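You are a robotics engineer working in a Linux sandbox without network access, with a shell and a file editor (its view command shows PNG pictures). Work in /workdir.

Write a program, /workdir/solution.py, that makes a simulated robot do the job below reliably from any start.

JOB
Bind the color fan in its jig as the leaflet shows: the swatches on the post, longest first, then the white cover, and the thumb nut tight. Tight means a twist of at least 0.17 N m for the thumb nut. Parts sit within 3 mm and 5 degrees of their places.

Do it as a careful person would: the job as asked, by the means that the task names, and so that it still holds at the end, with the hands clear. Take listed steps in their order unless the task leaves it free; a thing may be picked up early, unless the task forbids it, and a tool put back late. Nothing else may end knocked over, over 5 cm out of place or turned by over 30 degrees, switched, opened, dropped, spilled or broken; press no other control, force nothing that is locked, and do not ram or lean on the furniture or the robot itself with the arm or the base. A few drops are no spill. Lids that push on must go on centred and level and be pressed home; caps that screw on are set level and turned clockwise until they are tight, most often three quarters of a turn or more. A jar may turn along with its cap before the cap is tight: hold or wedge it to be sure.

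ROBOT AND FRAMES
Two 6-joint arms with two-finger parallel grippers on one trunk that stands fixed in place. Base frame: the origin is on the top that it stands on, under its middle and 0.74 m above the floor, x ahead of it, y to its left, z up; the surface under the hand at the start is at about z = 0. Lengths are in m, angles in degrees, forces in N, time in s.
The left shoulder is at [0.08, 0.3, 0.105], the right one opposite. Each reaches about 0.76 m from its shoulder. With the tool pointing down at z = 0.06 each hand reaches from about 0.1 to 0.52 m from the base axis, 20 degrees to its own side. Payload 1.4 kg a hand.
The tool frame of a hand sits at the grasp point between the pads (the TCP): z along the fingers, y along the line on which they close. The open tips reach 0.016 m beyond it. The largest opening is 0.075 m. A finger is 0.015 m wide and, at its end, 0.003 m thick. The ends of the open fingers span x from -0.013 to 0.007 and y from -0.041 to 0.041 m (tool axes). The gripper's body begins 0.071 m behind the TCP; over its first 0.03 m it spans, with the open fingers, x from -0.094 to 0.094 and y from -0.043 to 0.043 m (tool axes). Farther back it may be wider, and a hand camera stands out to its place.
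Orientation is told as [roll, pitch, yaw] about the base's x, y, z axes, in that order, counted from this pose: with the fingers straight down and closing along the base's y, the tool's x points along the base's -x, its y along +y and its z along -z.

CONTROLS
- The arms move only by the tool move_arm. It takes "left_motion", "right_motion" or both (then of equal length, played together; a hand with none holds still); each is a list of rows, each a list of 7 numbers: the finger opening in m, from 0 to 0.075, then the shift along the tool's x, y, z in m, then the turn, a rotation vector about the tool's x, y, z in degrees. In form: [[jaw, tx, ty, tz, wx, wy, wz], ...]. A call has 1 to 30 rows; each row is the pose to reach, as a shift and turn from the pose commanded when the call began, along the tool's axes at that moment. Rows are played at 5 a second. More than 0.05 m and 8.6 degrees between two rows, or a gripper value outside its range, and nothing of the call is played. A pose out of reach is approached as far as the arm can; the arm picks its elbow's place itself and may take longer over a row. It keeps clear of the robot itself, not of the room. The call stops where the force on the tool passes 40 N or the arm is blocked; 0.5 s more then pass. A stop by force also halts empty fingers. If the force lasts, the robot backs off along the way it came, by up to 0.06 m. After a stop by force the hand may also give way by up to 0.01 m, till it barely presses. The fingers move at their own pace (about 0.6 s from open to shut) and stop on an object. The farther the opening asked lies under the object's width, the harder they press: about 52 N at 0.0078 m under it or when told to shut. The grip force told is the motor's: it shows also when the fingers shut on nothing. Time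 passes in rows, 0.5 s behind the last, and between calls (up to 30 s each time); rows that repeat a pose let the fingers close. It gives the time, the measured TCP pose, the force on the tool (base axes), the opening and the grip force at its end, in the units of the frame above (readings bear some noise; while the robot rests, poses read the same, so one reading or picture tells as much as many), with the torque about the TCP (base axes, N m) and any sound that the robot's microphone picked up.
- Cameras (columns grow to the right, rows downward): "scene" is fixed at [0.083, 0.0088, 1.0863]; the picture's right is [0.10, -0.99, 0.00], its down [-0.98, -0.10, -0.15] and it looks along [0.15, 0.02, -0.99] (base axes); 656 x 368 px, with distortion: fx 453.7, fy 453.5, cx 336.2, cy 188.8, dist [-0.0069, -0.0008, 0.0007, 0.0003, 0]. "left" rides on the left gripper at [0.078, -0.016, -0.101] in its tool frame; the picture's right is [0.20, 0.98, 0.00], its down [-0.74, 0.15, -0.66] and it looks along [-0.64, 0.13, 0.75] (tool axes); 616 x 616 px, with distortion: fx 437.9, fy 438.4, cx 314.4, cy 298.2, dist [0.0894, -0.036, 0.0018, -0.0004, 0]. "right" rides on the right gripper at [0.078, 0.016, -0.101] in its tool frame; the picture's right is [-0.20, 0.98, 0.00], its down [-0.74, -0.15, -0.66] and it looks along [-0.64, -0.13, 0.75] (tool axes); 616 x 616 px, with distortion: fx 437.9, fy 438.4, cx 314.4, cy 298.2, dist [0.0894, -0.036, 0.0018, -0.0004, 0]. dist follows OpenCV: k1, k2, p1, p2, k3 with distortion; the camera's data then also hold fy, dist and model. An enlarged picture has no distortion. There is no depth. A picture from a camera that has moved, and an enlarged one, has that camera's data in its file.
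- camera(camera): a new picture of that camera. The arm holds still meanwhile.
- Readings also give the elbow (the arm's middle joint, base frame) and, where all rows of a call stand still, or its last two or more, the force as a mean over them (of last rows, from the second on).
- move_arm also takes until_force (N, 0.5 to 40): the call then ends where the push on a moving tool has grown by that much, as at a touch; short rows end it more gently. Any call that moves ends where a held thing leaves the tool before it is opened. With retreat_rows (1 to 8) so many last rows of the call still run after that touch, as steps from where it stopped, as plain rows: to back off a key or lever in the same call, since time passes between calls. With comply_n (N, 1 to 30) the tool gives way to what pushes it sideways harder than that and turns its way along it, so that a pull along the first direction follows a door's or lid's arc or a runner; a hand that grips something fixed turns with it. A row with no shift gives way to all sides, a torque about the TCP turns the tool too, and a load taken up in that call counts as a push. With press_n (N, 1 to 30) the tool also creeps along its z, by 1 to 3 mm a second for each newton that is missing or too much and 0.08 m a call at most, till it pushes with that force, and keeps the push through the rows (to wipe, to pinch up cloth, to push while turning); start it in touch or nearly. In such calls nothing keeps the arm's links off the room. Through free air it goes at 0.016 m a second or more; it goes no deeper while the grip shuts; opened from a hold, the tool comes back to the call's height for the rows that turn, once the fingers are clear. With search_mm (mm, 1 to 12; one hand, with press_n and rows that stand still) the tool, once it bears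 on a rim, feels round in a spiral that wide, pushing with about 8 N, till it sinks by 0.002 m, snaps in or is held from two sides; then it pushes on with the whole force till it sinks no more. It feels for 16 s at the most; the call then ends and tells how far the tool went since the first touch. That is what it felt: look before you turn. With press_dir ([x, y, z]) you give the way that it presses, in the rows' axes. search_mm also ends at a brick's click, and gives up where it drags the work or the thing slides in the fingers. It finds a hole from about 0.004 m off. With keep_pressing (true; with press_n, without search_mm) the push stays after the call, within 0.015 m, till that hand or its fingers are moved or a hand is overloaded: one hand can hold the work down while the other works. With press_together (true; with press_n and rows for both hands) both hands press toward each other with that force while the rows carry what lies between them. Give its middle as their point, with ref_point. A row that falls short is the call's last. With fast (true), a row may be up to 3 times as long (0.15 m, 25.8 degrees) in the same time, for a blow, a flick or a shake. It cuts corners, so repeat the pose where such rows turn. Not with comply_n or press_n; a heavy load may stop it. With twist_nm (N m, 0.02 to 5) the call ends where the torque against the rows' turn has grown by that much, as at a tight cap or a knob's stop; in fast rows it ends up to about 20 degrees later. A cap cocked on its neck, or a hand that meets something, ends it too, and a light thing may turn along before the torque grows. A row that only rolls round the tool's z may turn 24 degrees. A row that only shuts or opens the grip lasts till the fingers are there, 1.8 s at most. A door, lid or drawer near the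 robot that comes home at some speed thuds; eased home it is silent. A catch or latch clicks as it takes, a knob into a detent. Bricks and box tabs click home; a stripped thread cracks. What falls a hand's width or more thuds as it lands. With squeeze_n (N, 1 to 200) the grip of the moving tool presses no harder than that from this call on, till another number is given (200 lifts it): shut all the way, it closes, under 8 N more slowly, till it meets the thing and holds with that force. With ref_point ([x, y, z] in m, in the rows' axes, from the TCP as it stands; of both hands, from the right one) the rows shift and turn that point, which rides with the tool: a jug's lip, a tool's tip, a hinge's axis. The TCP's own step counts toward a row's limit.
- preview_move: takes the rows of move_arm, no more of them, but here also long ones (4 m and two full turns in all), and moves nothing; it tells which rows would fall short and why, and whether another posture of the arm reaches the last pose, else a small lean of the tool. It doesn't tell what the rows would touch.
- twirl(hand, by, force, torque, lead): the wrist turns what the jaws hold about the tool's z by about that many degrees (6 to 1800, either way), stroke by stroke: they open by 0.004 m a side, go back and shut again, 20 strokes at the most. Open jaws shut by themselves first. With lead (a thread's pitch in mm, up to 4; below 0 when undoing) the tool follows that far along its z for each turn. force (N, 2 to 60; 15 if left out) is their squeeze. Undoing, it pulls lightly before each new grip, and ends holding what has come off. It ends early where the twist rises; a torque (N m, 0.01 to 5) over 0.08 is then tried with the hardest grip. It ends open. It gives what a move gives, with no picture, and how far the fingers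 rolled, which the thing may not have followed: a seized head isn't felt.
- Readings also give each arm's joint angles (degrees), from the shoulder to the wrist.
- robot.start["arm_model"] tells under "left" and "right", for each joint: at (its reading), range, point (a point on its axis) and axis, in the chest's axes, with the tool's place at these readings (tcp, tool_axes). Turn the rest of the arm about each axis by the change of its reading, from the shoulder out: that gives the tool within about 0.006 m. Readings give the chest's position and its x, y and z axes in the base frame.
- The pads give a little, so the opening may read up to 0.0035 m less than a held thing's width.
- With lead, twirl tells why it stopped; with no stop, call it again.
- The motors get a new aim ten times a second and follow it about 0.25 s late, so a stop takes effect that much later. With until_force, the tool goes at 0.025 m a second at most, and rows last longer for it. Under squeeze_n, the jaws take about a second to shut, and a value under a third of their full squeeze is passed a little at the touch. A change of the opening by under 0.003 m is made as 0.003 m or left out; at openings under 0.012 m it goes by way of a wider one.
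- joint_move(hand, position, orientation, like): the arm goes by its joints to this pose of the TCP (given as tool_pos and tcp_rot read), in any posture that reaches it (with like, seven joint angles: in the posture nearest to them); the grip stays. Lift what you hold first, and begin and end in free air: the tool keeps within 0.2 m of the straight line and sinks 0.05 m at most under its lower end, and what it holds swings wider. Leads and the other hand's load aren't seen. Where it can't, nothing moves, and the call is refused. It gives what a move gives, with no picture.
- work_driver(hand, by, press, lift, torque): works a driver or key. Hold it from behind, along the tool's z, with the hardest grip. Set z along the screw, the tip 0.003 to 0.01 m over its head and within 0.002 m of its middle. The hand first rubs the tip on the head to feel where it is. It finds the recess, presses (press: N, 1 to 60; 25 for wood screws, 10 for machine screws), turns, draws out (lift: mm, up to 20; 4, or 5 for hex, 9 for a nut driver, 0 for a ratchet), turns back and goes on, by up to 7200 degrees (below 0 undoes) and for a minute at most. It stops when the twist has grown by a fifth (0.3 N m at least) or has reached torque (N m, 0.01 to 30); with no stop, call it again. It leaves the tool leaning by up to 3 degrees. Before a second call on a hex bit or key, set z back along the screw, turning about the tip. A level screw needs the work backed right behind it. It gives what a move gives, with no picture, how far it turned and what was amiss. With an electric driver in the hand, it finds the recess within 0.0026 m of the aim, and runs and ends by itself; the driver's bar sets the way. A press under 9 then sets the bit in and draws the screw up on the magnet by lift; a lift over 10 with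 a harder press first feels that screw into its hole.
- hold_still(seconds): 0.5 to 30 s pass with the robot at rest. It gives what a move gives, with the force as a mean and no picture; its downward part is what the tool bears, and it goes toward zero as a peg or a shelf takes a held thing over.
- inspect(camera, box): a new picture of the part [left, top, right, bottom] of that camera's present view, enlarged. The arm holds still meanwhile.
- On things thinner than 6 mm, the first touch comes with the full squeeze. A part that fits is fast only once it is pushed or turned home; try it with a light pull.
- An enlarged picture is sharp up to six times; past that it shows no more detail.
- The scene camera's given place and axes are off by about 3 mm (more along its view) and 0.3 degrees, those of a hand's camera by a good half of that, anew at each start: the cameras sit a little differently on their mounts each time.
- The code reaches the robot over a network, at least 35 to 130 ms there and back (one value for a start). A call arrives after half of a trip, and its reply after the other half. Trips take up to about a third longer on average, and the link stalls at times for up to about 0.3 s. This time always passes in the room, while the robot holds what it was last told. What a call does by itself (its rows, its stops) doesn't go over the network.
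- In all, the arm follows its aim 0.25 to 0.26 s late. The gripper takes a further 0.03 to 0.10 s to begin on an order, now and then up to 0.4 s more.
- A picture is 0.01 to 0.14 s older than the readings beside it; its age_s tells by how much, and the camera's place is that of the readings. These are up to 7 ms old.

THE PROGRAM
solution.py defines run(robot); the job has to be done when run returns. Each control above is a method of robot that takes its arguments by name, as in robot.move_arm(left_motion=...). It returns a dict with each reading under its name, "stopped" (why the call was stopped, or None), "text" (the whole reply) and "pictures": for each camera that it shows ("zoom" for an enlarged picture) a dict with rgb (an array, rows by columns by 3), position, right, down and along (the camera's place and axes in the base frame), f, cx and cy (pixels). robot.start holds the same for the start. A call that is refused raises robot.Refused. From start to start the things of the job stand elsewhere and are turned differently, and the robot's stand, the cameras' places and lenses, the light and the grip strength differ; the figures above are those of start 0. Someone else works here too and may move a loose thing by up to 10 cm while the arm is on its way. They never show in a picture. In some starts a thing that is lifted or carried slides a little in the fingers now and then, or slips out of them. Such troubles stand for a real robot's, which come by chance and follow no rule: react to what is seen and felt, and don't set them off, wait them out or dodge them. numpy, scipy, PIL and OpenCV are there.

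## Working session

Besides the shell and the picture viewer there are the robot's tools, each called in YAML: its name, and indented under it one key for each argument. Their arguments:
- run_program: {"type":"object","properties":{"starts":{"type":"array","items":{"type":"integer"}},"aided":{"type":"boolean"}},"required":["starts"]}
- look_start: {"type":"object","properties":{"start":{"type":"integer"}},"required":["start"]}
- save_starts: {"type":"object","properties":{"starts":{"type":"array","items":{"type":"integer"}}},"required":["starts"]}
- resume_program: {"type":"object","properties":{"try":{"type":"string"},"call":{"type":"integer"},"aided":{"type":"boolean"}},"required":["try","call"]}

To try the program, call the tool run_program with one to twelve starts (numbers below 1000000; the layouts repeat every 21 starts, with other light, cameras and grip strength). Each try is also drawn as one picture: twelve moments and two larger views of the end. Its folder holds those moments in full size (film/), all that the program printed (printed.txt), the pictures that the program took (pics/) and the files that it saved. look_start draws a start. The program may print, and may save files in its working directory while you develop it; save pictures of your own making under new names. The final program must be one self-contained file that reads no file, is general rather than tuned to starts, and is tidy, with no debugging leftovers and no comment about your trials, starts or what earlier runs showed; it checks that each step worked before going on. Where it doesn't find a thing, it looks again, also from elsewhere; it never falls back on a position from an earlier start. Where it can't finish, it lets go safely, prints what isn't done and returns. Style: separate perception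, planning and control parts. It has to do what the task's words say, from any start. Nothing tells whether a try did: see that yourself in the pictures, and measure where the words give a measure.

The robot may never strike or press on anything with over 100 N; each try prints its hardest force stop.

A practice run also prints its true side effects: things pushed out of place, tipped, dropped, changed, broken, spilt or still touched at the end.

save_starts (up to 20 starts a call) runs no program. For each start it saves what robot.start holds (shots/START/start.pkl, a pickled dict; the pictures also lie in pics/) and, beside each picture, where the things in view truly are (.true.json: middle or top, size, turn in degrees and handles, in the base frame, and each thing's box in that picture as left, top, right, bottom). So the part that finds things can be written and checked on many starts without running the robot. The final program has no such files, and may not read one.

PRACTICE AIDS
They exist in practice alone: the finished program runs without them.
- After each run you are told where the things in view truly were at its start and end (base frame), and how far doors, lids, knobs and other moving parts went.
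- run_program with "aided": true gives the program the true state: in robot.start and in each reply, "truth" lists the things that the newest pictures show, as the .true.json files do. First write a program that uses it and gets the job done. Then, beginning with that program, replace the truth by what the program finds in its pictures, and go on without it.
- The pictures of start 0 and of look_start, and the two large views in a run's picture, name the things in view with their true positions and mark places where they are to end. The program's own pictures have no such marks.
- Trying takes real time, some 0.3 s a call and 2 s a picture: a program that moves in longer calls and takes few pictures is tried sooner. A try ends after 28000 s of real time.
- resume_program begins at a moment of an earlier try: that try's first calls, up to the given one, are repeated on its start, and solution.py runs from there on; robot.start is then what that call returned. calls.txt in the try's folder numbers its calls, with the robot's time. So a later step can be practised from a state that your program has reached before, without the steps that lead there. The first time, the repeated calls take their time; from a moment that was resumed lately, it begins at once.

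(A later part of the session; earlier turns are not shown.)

```bash
cd /workdir; cat dev/p7_job.py
```

```text
# --------------------------------------------------------------------------------------
# Control: the job
# --------------------------------------------------------------------------------------

ATTEMPTS = 12
DABS = 0.0016 * np.array([(0, 0), (0, 0), (1, 0), (-1, 0), (0, 1), (0, -1), (0, 0), (1.8, 0), (-1.8, 0), (0, 0)])
MOST_TURN = 3600    # the nut needs about six turns
SNUG = 0.12         # N m; at this twist the nut has come to bear
TIGHT = 0.24        # N m; the job asks for 0.17


def part_way(seen, wanted, gain):
    """A pose at the wanted height that makes good only a share of the other differences."""
    pose = blend(seen, wanted, gain)
    pose[2, 3] = wanted[2, 3]
    return pose


class Job:
    def __init__(self, robot):
        self.robot = robot
        readings = {name: value for name, value in robot.start.items() if name != "pictures"}
        self.hands = {side: Hand(robot, side, readings) for side in ("left", "right")}
        self.world = Map()
        self.planner = Planner(self.world, {side: hand.arm for side, hand in self.hands.items()})

    # Getting about

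    def travel(self, hand, goal):
        for _ in range(3):
            route = self.planner.route(hand.side, hand.angles, goal, hand.spheres(), hand.part)
            if route is None:
                raise Trouble(f"there is no clear way for the {hand.side} arm")
            hand.swing(route)
            if hand.is_at(goal):
                return
        raise Trouble(f"the {hand.side} arm does not get where it is sent")

    def park(self, hand):
        if not hand.is_at(PARKED):
            self.travel(hand, PARKED)

    def park_both(self):
        for hand in self.hands.values():
            self.park(hand)

    def take_turn(self, side):
        """Give one hand the table."""
        for other in self.hands.values():
            if other.side != side:
                self.park(other)
        return self.hands[side]

    def rise(self, hand):
        """Straight up out of the things, then on to the height of the ways."""
        height = carry(hand.pose, TIP * Z)[2]
        if height < POST_TOP:
            hand.glide(shift(z=0.015) @ hand.pose, 0.004)
        if height < HOVER - 0.008:
            hand.swing([self.planner.hover(hand.side, hand.pose)], 0.01)

    # Finding things

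    def scene_pictures(self):
        """The scene camera's view of the table in enlarged pieces, then as a whole."""
        whole = Picture(self.robot.camera(camera="scene")["pictures"]["scene"])
        pictures = [Picture(self.robot.inspect(camera="scene", box=region)["pictures"]["zoom"])
                    for region in tiles_of(whole)] + [whole]
        for picture in pictures:
            picture.hide([body for hand in self.hands.values() for body in hand.arm.bodies(hand.angles)], 0.008)
        return pictures

    def search(self, found, earlier=()):
        """Look from above, then with each hand's camera, until `found()`."""
        self.park_both()
        self.world.read_overview(self.scene_pictures() + list(earlier))
        for side, posture in itertools.product(self.hands, SEARCH_POSTURES):
            if found():
                break
            hand = self.take_turn(side)
            route = self.planner.route(side, hand.angles, posture, hand.spheres())
            if route and self.planner.is_roomy(side, posture, hand.spheres()):
                hand.swing(route)
                self.world.read_picture(hand.look())
        return found()

    def find_jig(self):
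        """The first look round: with the arms where they stand, and with them out of the way."""
        self.search(lambda: self.world.jig is not None, self.scene_pictures())

    def calibrate(self, hand):
        """Learn from a look at the jig how the arm differs from its readings."""
        hand.calibrate_mount()
        self.travel(hand, self.planner.jig_view(hand.side))
        fit = measure_jig(hand.look(), self.world.jig, spread(0.02, 5, 5), self.world.stack,
                          (0.018, 0.012, *COARSE))
        if fit is None:
            raise Trouble("the jig is not where it was seen")
        hand.learn(fit, self.world.jig)
        hand.calibrated = True

    # Picking up and putting down

    def sight(self, hand, part, grasp):
        """Go over a part and find it. Gives its pose as this hand sees it, or None if it has moved."""
        expected = self.world.loose[part]
        if abs(hand.jaw - opening_for(part)) > 0.001:
            hand.set_jaw(opening_for(part))
        self.travel(hand, self.planner.hover(hand.side, expected @ grasp))
        picture = hand.look()
        fit = self.world.locate(picture, part)
        self.world.read_picture(picture)
        if fit is None:
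            if self.world.loose[part] is expected:
                del self.world.loose[part]
            return None
        if part is NUT:
            fit = fit._replace(pose=fit.pose @ turn(Z, yaw_of(inverse(fit.pose) @ expected)))
        if self.world.note_part(part, fit.pose):
            hand.learn(fit, self.world.loose[part], spread((0.02, 0.02, 0.0005), 0.3, 20))
        way, angle = gap_between(expected, self.world.loose[part])
        return self.world.loose[part] if way < 0.015 and angle < 6 else None

    def follow(self, hand, part, pose):
        """Measure again a part that the hand is coming down on."""
        picture = hand.look()
        fit = measure_part(picture, part, pose, spread(0.003, 1, 1.5), (0.005, *FINE))
        if not is_plain(picture, part, fit):
            raise Trouble(f"the {part.name} is not where it was a moment ago")
        return fit.pose

    def approach(self, hand, part, pose, grasp):
        """Come down until the open fingers are just over their place on a part. Gives the part's pose."""
        hand.glide(pose @ shift(z=0.022) @ grasp)
        pose = self.follow(hand, part, pose)
        hand.nudge(part_way(hand.pose, pose @ shift(z=0.008) @ grasp, 0.8))
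        return pose

    def grip(self, hand, part, pose, grasp):
        """From close by, bring the fingers to their place on a part and shut them."""
        def is_within(across, upward):
            miss = (inverse(pose) @ (hand.pose - pose @ grasp))[:3, 3]
            return (np.abs(miss) < (across, across, upward)).all()

        for _ in range(5):
            pose = self.follow(hand, part, pose)
            if is_within(0.002, 0.0015 if part is NUT else 0.001):
                break
            hand.nudge(part_way(hand.pose, pose @ grasp, 0.8))
        if not is_within(0.004, 0.003):
            raise Trouble(f"the hand does not get to the {part.name}")
        if abs(depth_of(part, grasp)) < 0.001 and pose[2, 3] < RAIL_TOP / 2:
            hand.nudge(shift(z=-0.0015) @ hand.pose)
        held = inverse(hand.pose) @ pose
        if part is NUT:
            held = held @ turn(Z, -yaw_of(NUT_GRASP @ held))
        hand.set_jaw(0)
        if not hand.holds(part):
            raise Trouble(f"the fingers missed the {part.name}")
        hand.part, hand.held = part, shift(y=-held[1, 3]) @ held

    def check_hold(self, hand, picture, anew=False):
        """See whether the part has slid in the fingers; if so, measure in an enlargement how it lies."""
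        part, before = hand.part, hand.pose @ hand.held
        fits = (measure_part(picture, part, before, doubt, reaches)
                for doubt, reaches in ((spread(0.002, 2, 1.5), FINE), (spread(0.008, 8, 4), COARSE)))
        fit = next((fit for fit in fits if is_plain(picture, part, fit)), None)
        if fit is None or not hand.holds(part):
            raise Trouble(f"the {part.name} is not seen in the fingers")
        if anew or has_moved(picture, before, fit.pose):
            middle = (carry(fit.pose, part.height * Z) + carry(hand.pose, TIP * Z)) / 2
            closer = hand.look(region_round(picture, middle, 210))
            doubt = fit.covariance + spread(0.001, 0.3, 0.3)
            fit = measure_part(closer, part, fit.pose, doubt, (0.0008, 0.0005, 0.0003))
            hand.held = inverse(hand.pose) @ fit.pose

    def set_down(self, hand, spot):
        part = hand.part
        goal = spot @ letting_go(part, inverse(hand.held))
        self.travel(hand, self.planner.hover(hand.side, goal))
        hand.glide(shift(z=0.015) @ goal)
        hand.glide(shift(z=-0.003) @ goal, 0.003)
        hand.glide(hand.pose)
        self.world.loose[part] = spot
        hand.set_jaw(opening_for(part))

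    # Work at the post

    def view_jig(self, hand, jig):
        """The jig's pose as a hand that holds a part over it sees it."""
        picture = hand.look()
        self.check_hold(hand, picture)
        hidden = picture.covered_by([carry(inverse(hand.mount) @ hand.held, body_of(hand.part))], 0.001)
        for doubt, reaches in ((spread(0.0015, 0.7, 0.7), FINE), (spread(0.005, 2, 2), COARSE)):
            fit = measure_jig(picture, jig, doubt, self.world.stack, reaches, hidden)
            if fit is not None:
                return fit.pose
        raise Trouble("the jig is not seen under the hand")

    def thread_on(self, hand):
        """Bring the held part's hole over the post's tip and onto it. Gives the jig's pose as seen there."""
        part, jig = hand.part, self.world.jig
        tip = flat(POST_TOP * Z, self.planner.nut_stroke(hand.side)[0] if part is NUT else 0)

        def toward(offset, gain):
            pose = part_way(hand.pose @ hand.held, jig @ shift(*offset) @ tip, gain)
            return pose @ inverse(hand.held)

        self.travel(hand, self.planner.hover(hand.side, jig @ tip @ inverse(hand.held)))
        for height, gain in ((0.011, 1.0), (0.004, 0.7), (-0.006, 0.6)):
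            jig = self.view_jig(hand, jig)
            if not self.planner.suits_post(hand.side, part, hand.held):
                raise Trouble(f"the {part.name} lies badly in the fingers")
            hand.nudge(toward((0, 0, height), gain), 0.003 if height > 0 else 0.002)
        for x, y in DABS:
            if hand.height_over(jig) < entry_of(part):
                return jig
            jig = self.view_jig(hand, jig)
            hand.dab(toward((x, y, -0.006), 0.75), 0.010)
        raise Trouble(f"the {part.name} does not go over the post")

    def lower(self, hand, jig):
        """Take a swatch down the post, past the step, and let go of it over its seat."""
        def toward(height):
            return part_way(hand.pose @ hand.held, jig @ shift(z=height), 0.6) @ inverse(hand.held)

        part = hand.part
        hand.nudge(toward(POST_STEP - 0.005), 0.002)
        for radius in (0.002, 0.003, 0.002, 0.003):
            if hand.height_over(jig) > POST_STEP - 0.0009:
                hand.dab(toward(POST_STEP - 0.005), 0.008)
            if hand.height_over(jig) > POST_STEP - 0.0009:
                hand.wriggle(toward(POST_STEP - 0.004), radius)
        release = part.seat + max(0.0, depth_of(part, inverse(hand.held)))
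        if release + 0.002 < hand.height_over(jig) < POST_STEP - 0.0009:
            hand.nudge(toward(release))
        self.world.loose[part] = hand.pose @ hand.held
        hand.set_jaw(part.width + 0.012)

    def is_seated(self, hand, part, jig):
        picture = hand.look()
        fit = measure_jig(picture, jig, spread(0.003, 1, 1), self.world.stack + [part], (0.005, *FINE))
        if fit is None:
            return False
        seat = fit.pose @ shift(z=part.seat)
        fit = measure_part(picture, part, seat, spread((0.0004, 0.0004, 0.003), 1.5, 2), (0.004, *FINE))
        way, angle = gap_between(seat, fit.pose)
        return is_plain(picture, part, fit) and way < 0.0045 and angle < 3.5

    def bind(self, hand, jig):
        """Finish with a held part that has the post in its hole."""
        part = hand.part
        if part is NUT:
            self.tighten(hand, jig)
        else:
            self.lower(hand, jig)
        hand.glide(shift(z=ABOVE_POST - carry(hand.pose, TIP * Z)[2]) @ hand.pose)
        if not self.is_seated(hand, part, jig):
            raise Trouble(f"the {part.name} is not seen on its seat")
        self.world.add_to_stack(part)

    def tighten(self, hand, jig):
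        """Screw the nut down stroke by stroke until it bears on the cover, then pull it tight."""
        first, angle = self.planner.nut_stroke(hand.side)
        hand.play([hand.aim_anew(hand.pose)])
        snug = False
        for _ in range(MOST_TURN // angle):
            nut = self.world.loose[NUT] = flat((hand.pose @ hand.held)[:3, 3], yaw_of(jig) + first)
            if not snug or hand.height_over(jig) > NUT.seat + 0.0025:
                snug = hand.screw(angle, SNUG)
            elif hand.strain(min(angle, 120), TIGHT + 0.08) > TIGHT:
                return
            else:
                snug = False
            self.grip(hand, NUT, nut, NUT_GRASP)
        raise Trouble("the thumb nut does not get tight")

    # The order of things

    def try_part(self, part):
        """One go at bringing a part to its seat, or to a better place to take it from."""
        if part not in self.world.loose and not self.search(lambda: part in self.world.loose):
            raise Trouble(f"the {part.name} is not found")
        plan = self.planner.choose(part)
        if plan is None:
            del self.world.loose[part]
            raise Trouble(f"the {part.name} lies where no hand can take it")
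        try:
            self.carry_out(plan, part)
        except Trouble:
            self.planner.failures.append((part, plan))
            raise

    def carry_out(self, plan, part):
        hand = self.take_turn(plan.side)
        if not hand.calibrated:
            self.calibrate(hand)
        grasp = plan.grasp.pose
        cost = self.planner.cost_of_taking(part, plan)
        pose = self.sight(hand, part, grasp)
        if pose is None or self.planner.cost_of_taking(part, plan) > cost + 2:
            return  # plan anew
        if not self.world.is_on_post(part, pose):
            self.grip(hand, part, self.approach(hand, part, pose, grasp), grasp)
            self.rise(hand)
            self.check_hold(hand, hand.look(), True)
            if plan.spot is None:
                self.bind(hand, self.thread_on(hand))
            else:
                self.set_down(hand, plan.spot)
        elif part is not NUT and self.is_seated(hand, part, self.world.jig):
            self.world.add_to_stack(part)
        else:  # it hangs on the post; lifting it could take the whole fan out of the jig
            self.grip(hand, part, self.approach(hand, part, pose, grasp), grasp)
            self.bind(hand, self.view_jig(hand, self.world.jig))
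        self.rise(hand)

    def free_hands(self):
        """Put down what a trouble has left in a hand, and bring both hands up."""
        for hand in self.hands.values():
            part = hand.part
            if part is not None:
                pose = hand.pose @ hand.held
                on_post = self.world.is_on_post(part, pose)
                self.world.loose[part] = pose if on_post else flat((*pose[:2, 3], 0), yaw_of(pose))
                if hand.holds(part) and not on_post:
                    self.rise(hand)
                    spot = self.planner.spot_for(hand.side, part, hand.held, pose)
                    self.set_down(hand, self.world.loose[part] if spot is None else spot)
            if hand.jaw == 0:
                hand.set_jaw(opening_for(COVER))
            self.rise(hand)

    def persist(self, step, is_done, attempts=ATTEMPTS):
        """Repeat a step, each time from empty hands, until it has had its effect. Tells whether it has."""
        for _ in range(attempts):
            try:
                self.free_hands()
                step()
            except Trouble as trouble:
                print(f"Trouble: {trouble}.")
            if is_done():
                return True
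        return False

    def work(self):
        """Bind the parts in their order, as far as that goes."""
        world = self.world
        if self.persist(self.find_jig, lambda: world.jig is not None, 2):
            for part in PARTS:
                if not self.persist(functools.partial(self.try_part, part), lambda: part in world.stack):
                    break

    def withdraw(self):
        self.persist(self.park_both, lambda: all(hand.jaw and hand.is_at(PARKED) for hand in self.hands.values()), 4)


def run(robot):
    job = Job(robot)
    try:
        job.work()
    finally:
        job.withdraw()
    missing = [part.name for part in PARTS if part not in job.world.stack]
    print(f"Not done: {', '.join(missing)}." if missing else "The fan is bound and its nut is tight.")
```

```bash
cd /workdir; ls runs | tail -8; grep -n "calibrated" runs/02[0-3]*/log.txt | cut -c1-210; python dev/v.py 023_start14 35 35r
```

```text
022_start8
022_start9
023_start1
023_start11
023_start14
023_start18
023_start5
023_start8
runs/020_start0/log.txt:4: calibrated right p0 0.96 en 77/77 pi 27/32 po 67/73 si 88/88 [ -3.70   5.61   0.20 | -2.11  0.65  0.26]
runs/020_start0/log.txt:21: calibrated left p11 1.00 en 99/100 pi 31/31 po 27/27 si 148/148 [ 12.41  -2.23   1.41 | -0.63 -3.91  0.73]
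runs/020_start19/log.txt:4: calibrated right p0 0.97 en 77/77 pi 30/32 po 65/71 si 85/85 [  1.59   2.49  -0.38 | -1.66 -0.88  3.32]
runs/020_start19/log.txt:30: calibrated left p15 1.00 en 130/130 pi 32/32 po 25/25 si 150/150 [ 11.59  -0.25   4.42 |  3.39 -1.60  2.52]
runs/020_start2/log.txt:4: calibrated right p0 0.96 en 77/77 pi 27/32 po 67/74 si 90/90 [ -3.98   4.56   0.33 | -0.01  0.60  3.13]
runs/020_start3/log.txt:4: calibrated right p0 0.97 en 77/77 pi 23/26 po 57/61 si 73/73 [ 19.90   0.91   0.15 | -2.04 -1.47 -2.97]
runs/020_start3/log.txt:18: calibrated left p11 1.00 en 95/95 pi 31/31 po 27/27 si 147/147 [  5.01  -4.24   0.20 | -1.66 -0.46  2.36]
runs/020_start4/log.txt:4: calibrated right p0 0.96 en 77/77 pi 29/32 po 65/72 si 87/87 [ -3.80   1.81   1.08 | -1.69  1.21  1.96]
runs/022_start11/log.txt:3: calibrated right p0 0.97 en 107/115 pi 32/32 po 120/126 si 138/138 [  1.41   1.42  -3.10 | -2.52  1.22 -0.71]
runs/022_start11/log.txt:38: calibrated left p25 0.92 en 71/77 pi 19/32 si 128/128 [  9.66  -0.55   6.85 |  1.27 -2.10 -1.27]
runs/022_start12/log.txt:3: calibrated right p0 0.96 en 77/77 pi 28/32 po 64/71 si 87/87 [  4.80   4.36   0.08 | -0.23 -1.29  2.55]
runs/022_start12/log.txt:17: calibrated left p11 1.00 en 77/77 pi 27/27 po 24/24 si 136/136 [ -8.88  -4.76  -1.04 | -3.70  0.77  1.43]
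runs/022_start15/log.txt:3: calibrated right p0 0.96 en 77/77 pi 28/32 po 68/75 si 92/92 [ -8.06   2.82  -0.78 | -0.39  0.37  2.51]
runs/022_start16/log.txt:3: calibrated right p0 0.97 en 77/77 pi 30/32 po 61/68 si 82/82 [  9.17   9.74   1.90 | -0.24  0.65  2.56]
runs/022_start16/log.txt:17: calibrated left p11 1.00 en 153/154 pi 29/29 po 25/25 si 152/152 [ 26.67   8.24   1.08 |  0.99 -1.63 -1.69]
runs/022_start2/log.txt:3: calibrated right p0 0.95 en 77/77 pi 26/32 po 68/75 si 92/92 [ -5.41   4.02   0.71 |  0.07  0.69  3.39]
runs/022_start2/log.txt:23: calibrated left p15 1.00 en 109/109 pi 28/29 po 27/27 si 148/148 [  7.91   5.17  -0.32 |  1.01 -0.47  0.48]
runs/022_start4/log.txt:3: calibrated right p0 0.97 en 77/77 pi 30/32 po 64/71 si 87/87 [ -2.63   1.84   1.10 | -1.75  1.13  1.86]
runs/022_start4/log.txt:24: calibrated left p12 1.00 en 77/77 pi 25/25 po 24/24 si 135/135 [-16.70   6.49  -2.03 | -2.65  2.43  1.39]
runs/022_start5/log.txt:3: calibrated right p0 0.95 en 100/111 pi 32/32 po 119/126 si 103/103 [  3.18  13.69   0.88 |  3.54 -0.99  0.55]
runs/022_start5/log.txt:33: calibrated left p19 1.00 en 93/93 pi 31/32 po 15/15 si 145/145 [ 16.98  -5.11   3.07 | -0.81 -2.39 -0.22]
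runs/022_start6/log.txt:3: calibrated right p0 0.95 en 77/77 pi 25/32 po 69/75 si 92/92 [ -6.72  10.28   1.97 |  2.02  0.22  1.26]
runs/022_start6/log.txt:17: calibrated left p11 1.00 en 94/94 pi 22/22 po 26/26 si 145/145 [ -6.06  13.63  -0.82 | -1.21  2.20 -3.67]
runs/022_start8/log.txt:3: calibrated right p0 0.97 en 77/77 pi 30/32 po 67/74 si 91/91 [ -6.10   5.24   1.09 |  2.25  0.74  4.99]
runs/022_start8/log.txt:17: calibrated left p11 1.00 en 144/144 pi 31/32 po 27/27 si 136/136 [ 16.70  -1.08   0.99 |  0.30 -2.20 -1.24]
runs/022_start9/log.txt:3: calibrated right p0 0.95 en 140/154 pi 32/32 po 118/126 si 125/125 [ 13.73   0.12  -2.04 |  0.60 -2.50  1.33]
runs/023_start1/log.txt:3: calibrated right p0 0.96 en 77/77 pi 30/32 po 60/67 si 81/81 [  8.43   8.56  -0.37 | -1.13 -0.44  1.45]
runs/023_start1/log.txt:17: calibrated left p11 0.99 en 105/106 pi 28/29 po 27/27 si 149/149 [ 11.52   3.62   1.89 | -0.55 -1.71  2.59]
runs/023_start11/log.txt:3: calibrated right p0 0.97 en 108/115 pi 32/32 po 121/126 si 136/136 [  1.57   1.43  -3.09 | -2.52  1.26 -0.79]
runs/023_start14/log.txt:3: calibrated right p0 0.95 en 77/77 pi 26/32 po 68/75 si 91/91 [ -8.17   6.50   1.80 |  0.90  1.63  2.54]
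runs/023_start14/log.txt:58: calibrated left p35 0.60 en 15/77 pi 14/32 po 0/23 si 129/131 [ -5.12  -3.20   0.91 | -0.47 -4.07  3.07]
runs/023_start18/log.txt:3: calibrated right p0 0.96 en 128/139 pi 32/32 po 121/126 si 111/111 [ 11.07  11.01  -2.10 |  1.88 -3.15  0.95]
runs/023_start5/log.txt:3: calibrated right p0 0.97 en 96/102 pi 32/32 po 120/126 si 103/103 [  3.16  13.92   1.04 |  3.57 -1.01  0.70]
runs/023_start8/log.txt:3: calibrated right p0 0.96 en 77/77 pi 28/32 po 67/74 si 91/91 [ -6.60   4.74   1.36 |  2.29  0.67  5.19]
runs/023_start8/log.txt:17: calibrated left p11 1.00 en 144/144 pi 28/29 po 26/26 si 136/136 [ 17.38  -1.90   1.22 |  0.28 -2.24 -1.46]
```

View /workdir/m.png

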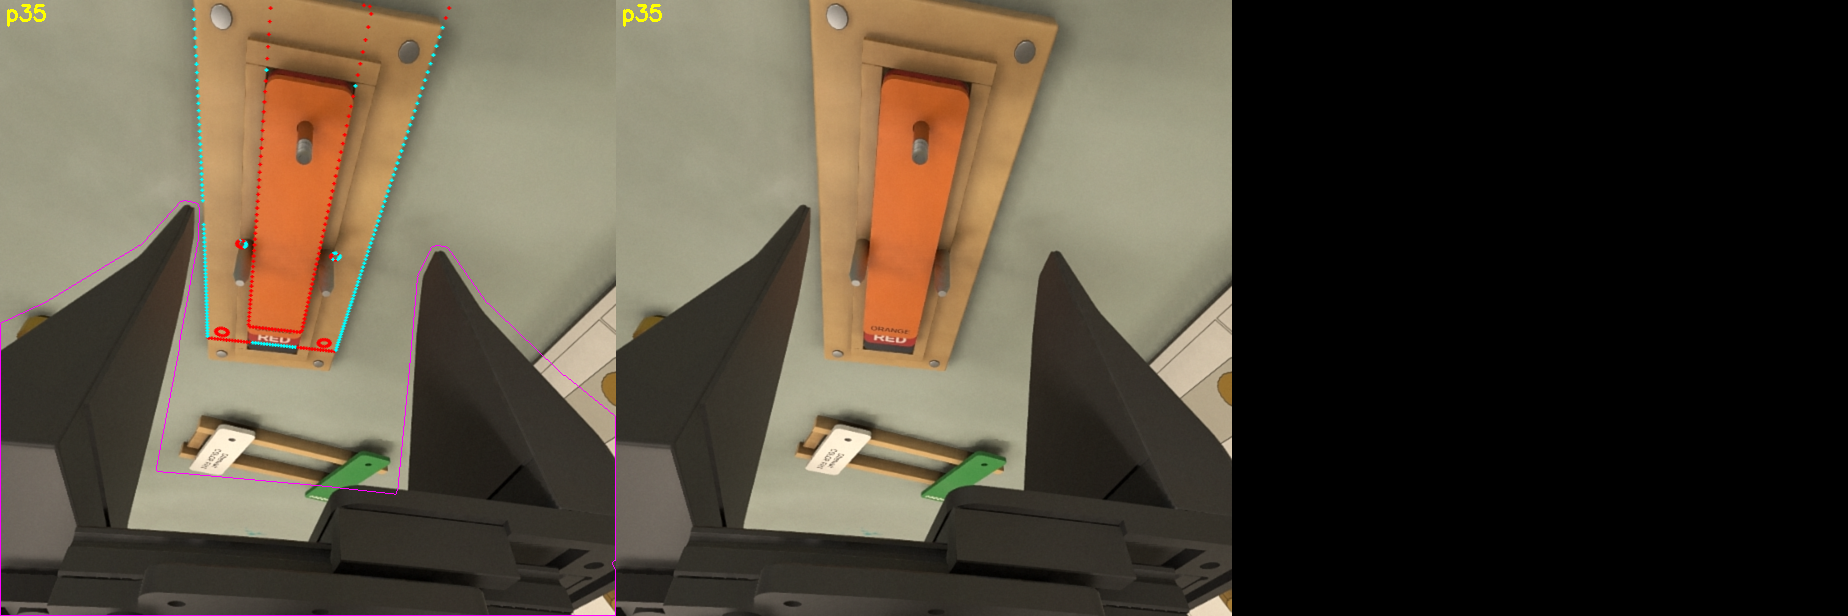

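```bash
cd /workdir; cat > dev/s1.py <<'E'
import re,glob,numpy as np
rows=[]
for f in sorted(glob.glob('/workdir/runs/02[0-3]*/log.txt')):
    for l in open(f):
        if ' post ' in l and l.count('|')>=3:
            j=l.split('|')[-1]
            d={k:(int(a),int(b)) for k,a,b in re.findall(r'(\w\w) (\d+)/(\d+)',j)}
            fo=sum(d.get(k,(0,0))[0] for k in('en','pi')); ex=sum(d.get(k,(0,0))[1] for k in('en','pi'))
            rows.append((fo/max(ex,1),ex,f.split('/')[-2],j.strip()))
rows.sort()
print(len(rows))
for r in rows[:12]: print(r)
rows.sort(key=lambda r:r[1])
for r in rows[:8]: print(r)
E
python dev/s1.py; sed -n '/PLAN thumb/,$p' runs/023_start1/log.txt | cut -c1-230 | grep -v "^ follow" | head -70
```

```text
416
(0.0, 0, '023_start1', 'p54 1.00 po 3/3 si 64/64')
(0.0, 0, '023_start18', 'p68 1.00 po 3/3 si 93/93')
(0.6458333333333334, 48, '023_start1', 'p138 0.84 en 27/32 pi 4/16 si 60/60')
(0.6666666666666666, 48, '022_start9', 'p8 0.90 en 32/48 po 33/33 si 84/84')
(0.6744186046511628, 43, '023_start5', 'p48 0.89 en 29/43 po 6/6 si 83/83')
(0.7254901960784313, 51, '022_start9', 'p40 0.87 en 37/51 po 2/6 si 81/81')
(0.7272727272727273, 22, '023_start11', 'p63 0.93 pi 16/22 si 68/68')
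(0.7288135593220338, 59, '022_start9', 'p41 0.89 en 43/59 po 6/6 si 80/80')
(0.76, 25, '022_start6', 'p81 0.94 pi 19/25 si 68/68')
(0.7692307692307693, 52, '023_start5', 'p18 0.91 en 40/52 po 6/6 si 79/79')
(0.7846153846153846, 65, '023_start1', 'p137 0.70 en 49/49 pi 2/16 si 32/54')
(0.8095238095238095, 21, '022_start16', 'p67 0.96 pi 17/21 si 70/70')
(0.0, 0, '023_start1', 'p54 1.00 po 3/3 si 64/64')
(0.0, 0, '023_start18', 'p68 1.00 po 3/3 si 93/93')
(1.0, 1, '022_start4', 'p29 1.00 en 1/1 si 79/79')
(1.0, 2, '022_start4', 'p30 1.00 en 2/2 si 77/77')
(1.0, 2, '023_start18', 'p31 1.00 en 2/2 po 2/2 si 73/73')
(1.0, 3, '022_start4', 'p20 1.00 en 3/3 si 77/77')
(1.0, 6, '022_start9', 'p58 1.00 en 6/6 si 72/72')
(1.0, 8, '022_start5', 'p26 1.00 en 8/8 po 6/6 si 84/84')
#214 PLAN thumb nut right x0 h-70 p-0 r0 d-3.9 
 locate p70 (127 1 2.8 y-0.0 l0.6) 0.95 br 15/15 en 32/36 ho 24/24 si 19/20
#217 PLAN thumb nut left x0 h80 p-0 r0 d-3.9 
 locate p71 (126 2 3.4 y0.0 l0.7) 0.97 br 16/16 en 34/36 ho 24/24 si 19/20
 gripped z 0.2
 held [  0.90  -0.09  19.26 depth -3.0 p76 1.00 br 14/14 en 32/32 ho 24/24
 #235 post [ -0.60   0.93  71.27 | -0.09 -0.05 149.85] lag [0. 0. 0.] held [ 0.9 -0.1 19.3] jig [-1.  -0.5 -0.1] | p77 1.00 br 13/13 en 31/31 ho 24/24 | p77 1.00 en 40/40 si 60/60
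 #237 post [  1.41   0.25  58.91 | -0.07  0.04 149.89] lag [-0.5 -1.7  1.7] held [ 0.9 -0.1 19.3] jig [-0.6 -1.3 -0.4] | p78 1.00 br 13/13 en 31/31 ho 24/24 | p78 1.00 en 32/32 si 62/62
 #239 post [  1.07  -0.22  50.36 |  0.51 -0.59 150.17] lag [ 0.1 -2.3  2.4] held [ 0.9 -0.1 19.3] jig [-0.7 -0.5  0. ] | p79 1.00 br 13/13 en 31/31 ho 24/24 | p79 0.98 en 31/31 pi 5/7 si 62/62
 #240 nudged [ -0.08   0.30  43.18 |  0.23 -0.66 150.17] lag [ 0.4 -1.8  5.6]
TIGHTEN at 240 [ -0.08   0.30  43.18 |  0.23 -0.66 150.17] lag [ 0.4 -1.8  5.6]
 #246 screw 90 met False free [0.08]
 gripped z 43.1
 #257 screw 90 met False free [0.09]
 gripped z 42.1
 #266 screw 90 met False free [0.12]
 gripped z 41.4
 #273 screw 90 met False free [0.07]
 gripped z 41.6
 #280 screw 90 met False free [0.09]
 gripped z 42.6
 #287 screw 90 met False free [0.08]
 gripped z 41.2
 #296 screw 90 met False free [0.08]
 gripped z 40.3
 #303 screw 90 met False free [0.08]
 gripped z 41.2
 #312 screw 90 met False free [0.12]
 gripped z 40.8
 #319 screw 90 met False free [0.09]
 gripped z 40.5
 #332 screw 90 met False free [0.11]
 gripped z 40.8
 #341 screw 90 met False free [0.08]
 gripped z 40.4
 #348 screw 90 met False free [0.1]
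 gripped z 39.8
 #357 screw 90 met False free [0.08]
 gripped z 38.8
 #364 screw 90 met False free [0.1]
 gripped z 39.0
 #371 screw 90 met False free [0.08]
 gripped z 38.5
 #380 screw 90 met False free [0.08]
 gripped z 38.7
 #389 screw 90 met False free [0.07]
 gripped z 38.9
 #400 screw 90 met False free [0.08]
 gripped z 41.7
 #407 screw 90 met False free [0.09]
 gripped z 41.6
 #416 screw 90 met False free [0.08]
 gripped z 42.0
 #427 screw 90 met False free [0.08]
 gripped z 41.5
 #438 screw 90 met False free [0.06]
 gripped z 40.7
 #447 screw 90 met False free [0.04]
 gripped z 40.8
 #457 screw 90 met True free [0.04]
 gripped z 40.3
 #476 STRAIN 0.33 free [0.08, 0.09, 0.12, 0.07, 0.09, 0.08, 0.08, 0.08, 0.12, 0.09, 0.11, 0.08, 0.1, 0.08, 0.1, 0.08, 0.08, 0.07, 0.08, 0.09, 0.08, 0.08, 0.06, 0.04]
   ! follow the thumb nut is not where it was a moment ago
   ! grip the thumb nut is not where it was a moment ago
Trouble: the thumb nut is not where it was a moment ago.
#480 PLAN thumb nut right x0 h-50 p-0 r0 d-3.9 
 locate p130 (324 -7 40.4 y60.0 l0.2) 0.95 br 18/18 en 34/35 ho 22/24 si 18/20
#485 PLAN thumb nut right x0 h-30 p-0 r0 d-3.9 
 locate p131 (325 -8 39.9 y60.0 l0.3) 0.96 br 18/18 en 36/36 ho 22/24 si 18/20
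 gripped z 39.5
```

```bash
cd /workdir; sed -n '/Trouble: the thumb/,$p' runs/023_start1/log.txt | cut -c1-250 | head -50; head -3 runs/023_start1/log.txt | cut -c1-200; cat dev/e11.py; python dev/v.py 023_start1 122 125 127 128 129 130
```

```text
Trouble: the thumb nut is not where it was a moment ago.
#480 PLAN thumb nut right x0 h-50 p-0 r0 d-3.9 
 locate p130 (324 -7 40.4 y60.0 l0.2) 0.95 br 18/18 en 34/35 ho 22/24 si 18/20
#485 PLAN thumb nut right x0 h-30 p-0 r0 d-3.9 
 locate p131 (325 -8 39.9 y60.0 l0.3) 0.96 br 18/18 en 36/36 ho 22/24 si 18/20
 follow (326 -7 40.5 y60.0 l0.4) tips [ 0.2  0.8 27.9] p132 0.96 br 18/18 en 36/36 ho 22/24 si 18/20
 follow (324 -5 40.2 y60.0 l0.2) tips [-1.1 -1.  10.8] p133 0.94 br 19/19 en 36/36 ho 20/24 si 18/20
 follow (325 -7 39.9 y60.0 l0.4) tips [-0.1 -1.2  4.5] p134 0.97 br 20/20 en 36/36 ho 21/24 si 20/20
 gripped z 39.5
 held [ -0.23   0.03  19.32 depth -3.2 p136 0.93 br 15/15 en 32/32 ho 19/24
 #500 post [  6.83 -19.63  69.49 | -0.97 -4.42 -136.12] lag [0. 0. 0.] held [-0.2  0.  19.3] jig [ 0.2  1.8 -0.5] | p137 0.97 br 13/13 en 32/32 ho 22/24 | p137 0.70 en 49/49 pi 2/16 si 32/54
 #502 post [ -7.22   9.92  58.59 |  0.27  3.31 -133.98] lag [9.2 5.5 1.2] held [-0.2  0.  19.3] jig [ 1.3  1.2 -0.6] | p138 0.97 br 13/13 en 32/32 ho 22/24 | p138 0.84 en 27/32 pi 4/16 si 60/60
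 #504 post [ -4.39  10.64  48.71 |  0.41  1.75 -134.30] lag [16.1  6.7 -0.1] held [-0.2  0.  19.3] jig [ 1.9  0.6 -0.2] | p139 0.97 br 13/13 en 32/32 ho 22/24 | p139 0.93 en 27/30 pi 13/16 po 0/1 si 60/60
 #505 nudged [ -4.77   8.44  44.15 |  0.58  2.25 -134.10] lag [20.5  9.7  3.5]
TIGHTEN at 505 [ -4.77   8.44  44.15 |  0.58  2.25 -134.10] lag [20.5  9.7  3.5]
 #510 screw 180 met True free []
   ! follow the thumb nut is not where it was a moment ago
   ! grip the thumb nut is not where it was a moment ago
Trouble: the thumb nut is not where it was a moment ago.
#512 PLAN thumb nut right x0 h160 p-0 r0 d-3.9 
 locate p141 (315 -21 36.2 y-0.0 l0.8) 0.97 br 17/17 en 35/36 ho 23/24 si 19/20
 follow (314 -20 37.1 y134.7 l1.0) tips [-2.1 -0.8 24.4] p142 0.91 br 18/18 en 36/36 ho 16/24 si 19/20
 follow (313 -20 37.0 y134.7 l0.8) tips [-1.7 -1.8 14.8] p143 0.93 br 18/18 en 34/36 ho 20/24 si 19/20
 follow (313 -20 37.1 y134.7 l0.8) tips [-0.1  0.5  2.5] p144 0.94 br 19/19 en 34/36 ho 20/24 si 20/20
 gripped z 37.1
 #522 post [  2.62  -0.75  38.49 | -0.88 -0.59 64.65] lag [1.8 0.3 0.7] held [-0.1  0.  18.5] jig [-0.5  0.5 -1.6] | p145 0.94 br 13/13 en 29/29 ho 20/24 | p145 0.88 en 119/123 po 7/25 si 73/77
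TIGHTEN at 522 [  2.62  -0.75  38.49 | -0.88 -0.59 64.65] lag [1.8 0.3 0.7]
 #527 screw 180 met True free []
 follow (313 -22 37.1 y135.1 l0.5) tips [ 0.9 -1.2  3.9] p146 0.96 br 19/19 en 35/36 ho 22/24 si 19/20
 gripped z 38.5
 #543 STRAIN 0.33 free []
 follow (314 -22 36.9 y45.1 l0.2) tips [-1.   0.9  9.6] p147 0.85 br 19/19 en 34/36 ho 12/24 si 19/20
 follow (313 -20 37.3 y45.1 l0.8) tips [-1.7 -2.1  5.2] p148 0.98 br 19/19 en 35/36 ho 24/24 si 19/20
 follow (313 -20 36.9 y45.0 l1.0) tips [ 0.3 -0.5  4.7] p149 0.97 br 19/19 en 36/36 ho 21/24 si 20/20
 gripped z 38.4
UNDO -0.23(23.7) -0.26(23.7) -0.25(23.7) -0.20(23.3) -0.28(23.3) -0.38(23.3) -0.37(23.3) -0.37(23.3) -0.33(23.3) -0.24(23.3) -0.24(23.3) -0.20(23.3) -0.18(23.3) -0.16(23.3) -0.10(23.3) -0.16(23.3) -0.13(23.3) -0.08(23.3) -0.08(23.3)
 SEATED True thumb nut [  1.38   0.32  -1.61 | -0.08  1.92  0.01] p150 0.82 br 18/18 en 26/36 ho 20/24 si 16/20 t=789
The fan is bound and its nut is tight.
real time 4834
overview 14 pics jig (313 -19 0.0 y-90.0 l0.0) leaflet (490 -159 0.0 y-13.1 l0.0) red(300 -299 12.0 y-92.0 l0.0) orange(404 270 12.0 y-60.0 l0.0) yellow(290 194 12.0 y-59.0 l0.0) green(367 -323 12.0 y
#16 PLAN red swatch right x20 h-180 p-0 r0 d2.5 
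 calibrated right p0 0.96 en 77/77 pi 30/32 po 60/67 si 81/81 [  8.43   8.56  -0.37 | -1.13 -0.44  1.45]

_t3=Job.tighten
def _undo(j,h,jig):
    nut=flat((h.pose@h.held)[:3,3],0); _t3(j,h,jig)
    nut=j.world.loose[NUT]
    def steps(deg,tag,stop=None):
        j.grip(h,NUT,nut,NUT_GRASP); path=h.arc(deg,-4 if deg<0 else 4); o=[]
        for aim in path[1:]:
            h.play([shift(z=-PUSH/2)@aim]*3); o.append('%.2f(%.1f)'%(h.twist,h.gap*1e3))
        print(tag,' '.join(o)); return path
    # turn the open hand forward first so that there is room to turn back
    h.held=inverse(h.pose)@nut; fwd=h.arc(90,7.5); h.play([shift(z=PUSH)@a for a in fwd]+[fwd[-1]]); nut=nut@turn(Z,-90)
    path=steps(-72,'UNDO'); h.come_back(path)
    h.glide(shift(z=0.03)@h.pose)
Job.tighten=_undoTraceback (most recent call last):
  File "/workdir/dev/v.py", line 16, in <module>
    n=int(a.strip('r')); p,e=load(run,n); im=p.rgb[...,::-1].astype(np.uint8).copy()
                             ~~~~^^^^^^^
  File "/workdir/dev/v.py", line 11, in load
    e=pics(run)[n]; p=Picture.__new__(Picture); p.rgb=cv2.imread(f'{run}/p{n}.png')[...,::-1].astype(np.float32); p.pose=e['pose']; p.focal=e['focal']; p.centre=e['centre']; p.dist=e['dist']; p.hidden=np.zeros(p.rgb.shape[:2],np.uint8)
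      ~~~~~~~~~^^^
IndexError: list index out of range
```

View /workdir/m.png

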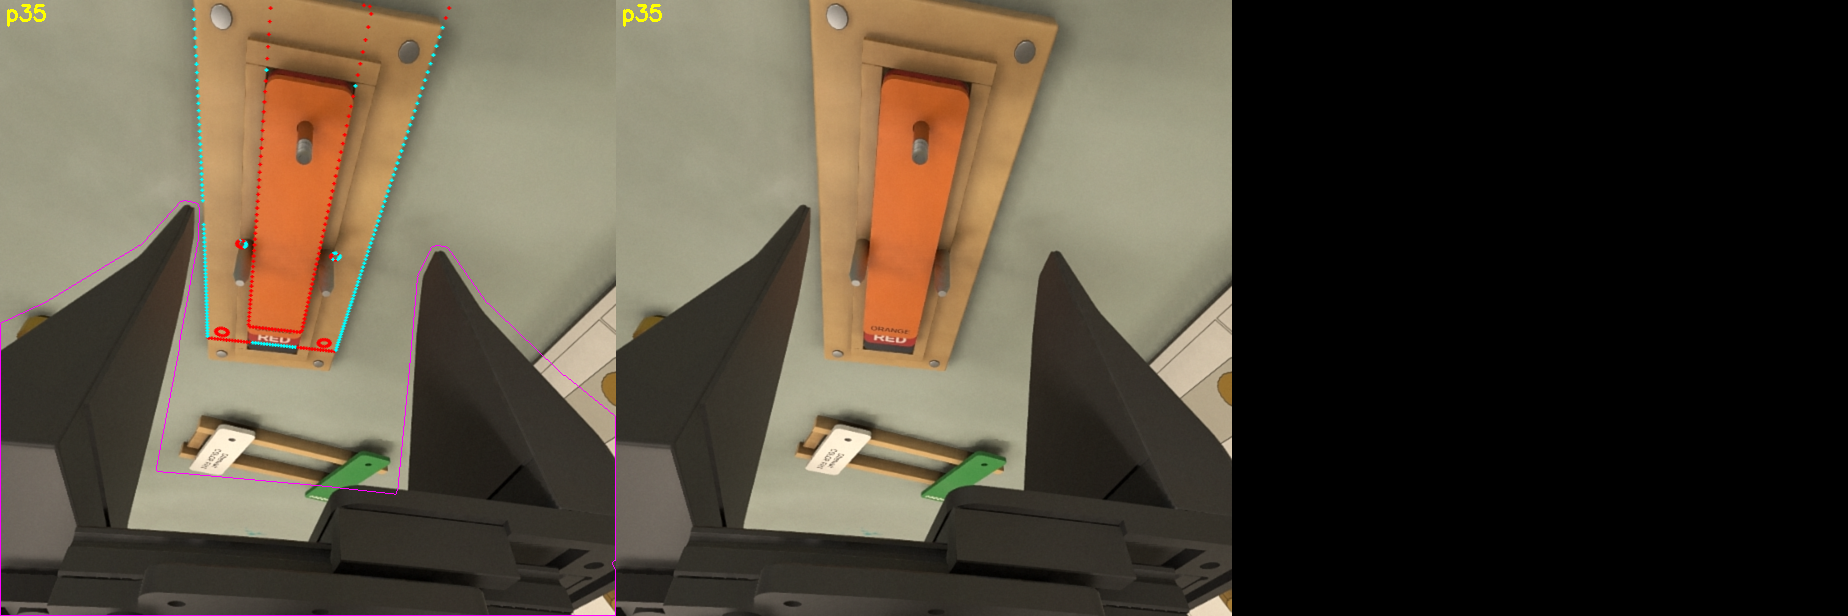

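```bash
cd /workdir; sed -i "s|^def rundir(a): return .*|def rundir(a): return '/workdir/runs/'+a if os.path.isdir('/workdir/runs/'+a) else sorted(glob.glob('/workdir/runs/'+a+'*'))[-1]|" dev/v.py; grep -n "follow" runs/023_start1/log.txt | sed -n '/p11[5-9]\|p12[0-9]/p' | cut -c1-150; python dev/v.py 023_start1 98 122 127 129 130 141
```

```text
191: follow (313 -13 41.1 y60.0 l0.6) tips [-2.6 -1.3  4.4] p115 1.00 br 20/20 en 36/36 ho 24/24 si 20/20
192: follow (313 -14 41.4 y60.0 l0.9) tips [-1.1  0.4  1.4] p116 0.95 br 20/20 en 36/36 ho 19/24 si 20/20
193: follow (313 -13 41.7 y60.0 l1.0) tips [-0.5  0.6  3.2] p117 0.94 br 20/20 en 36/36 ho 18/24 si 20/20
196: follow (312 -9 41.1 y60.0 l0.7) tips [-1.7 -3.6  6. ] p118 0.96 br 19/19 en 36/36 ho 20/24 si 14/14
197: follow (313 -9 41.2 y60.0 l0.8) tips [-0.7  0.3  1.1] p119 0.98 br 19/19 en 36/36 ho 22/24 si 20/20
198: follow (313 -9 41.4 y60.0 l1.0) tips [-0.5  0.   4.2] p120 1.00 br 20/20 en 36/36 ho 24/24 si 20/20
201: follow (312 -9 40.7 y60.0 l0.5) tips [-0.6 -1.   6.7] p121 0.98 br 19/19 en 36/36 ho 22/24 si 20/20
202: follow (312 -8 40.8 y60.0 l0.8) tips [-0.4 -0.3  3.9] p122 0.97 br 20/20 en 36/36 ho 21/24 si 20/20
205: follow (314 -6 40.8 y60.0 l0.7) tips [-2.5 -1.   4.2] p123 0.97 br 20/20 en 36/36 ho 21/24 si 20/20
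206: follow (314 -6 40.6 y60.0 l0.8) tips [-1.2  0.8  2. ] p124 0.92 br 20/20 en 36/36 ho 16/24 si 20/20
207: follow (314 -6 40.7 y60.0 l0.8) tips [-0.4  0.9  2.8] p125 0.90 br 20/20 en 36/36 ho 14/24 si 20/20
210: follow (313 -7 40.2 y60.0 l0.4) tips [ 3.5 -0.5  6.3] p126 0.94 br 18/18 en 36/36 ho 18/24 si 20/20
211: follow (313 -7 40.3 y60.0 l0.7) tips [3.3 0.2 5.7] p127 0.91 br 19/19 en 36/36 ho 15/24 si 20/20
212: follow (313 -7 40.2 y60.0 l0.7) tips [1.3 0.3 2.4] p128 0.91 br 19/19 en 36/36 ho 15/24 si 20/20
```

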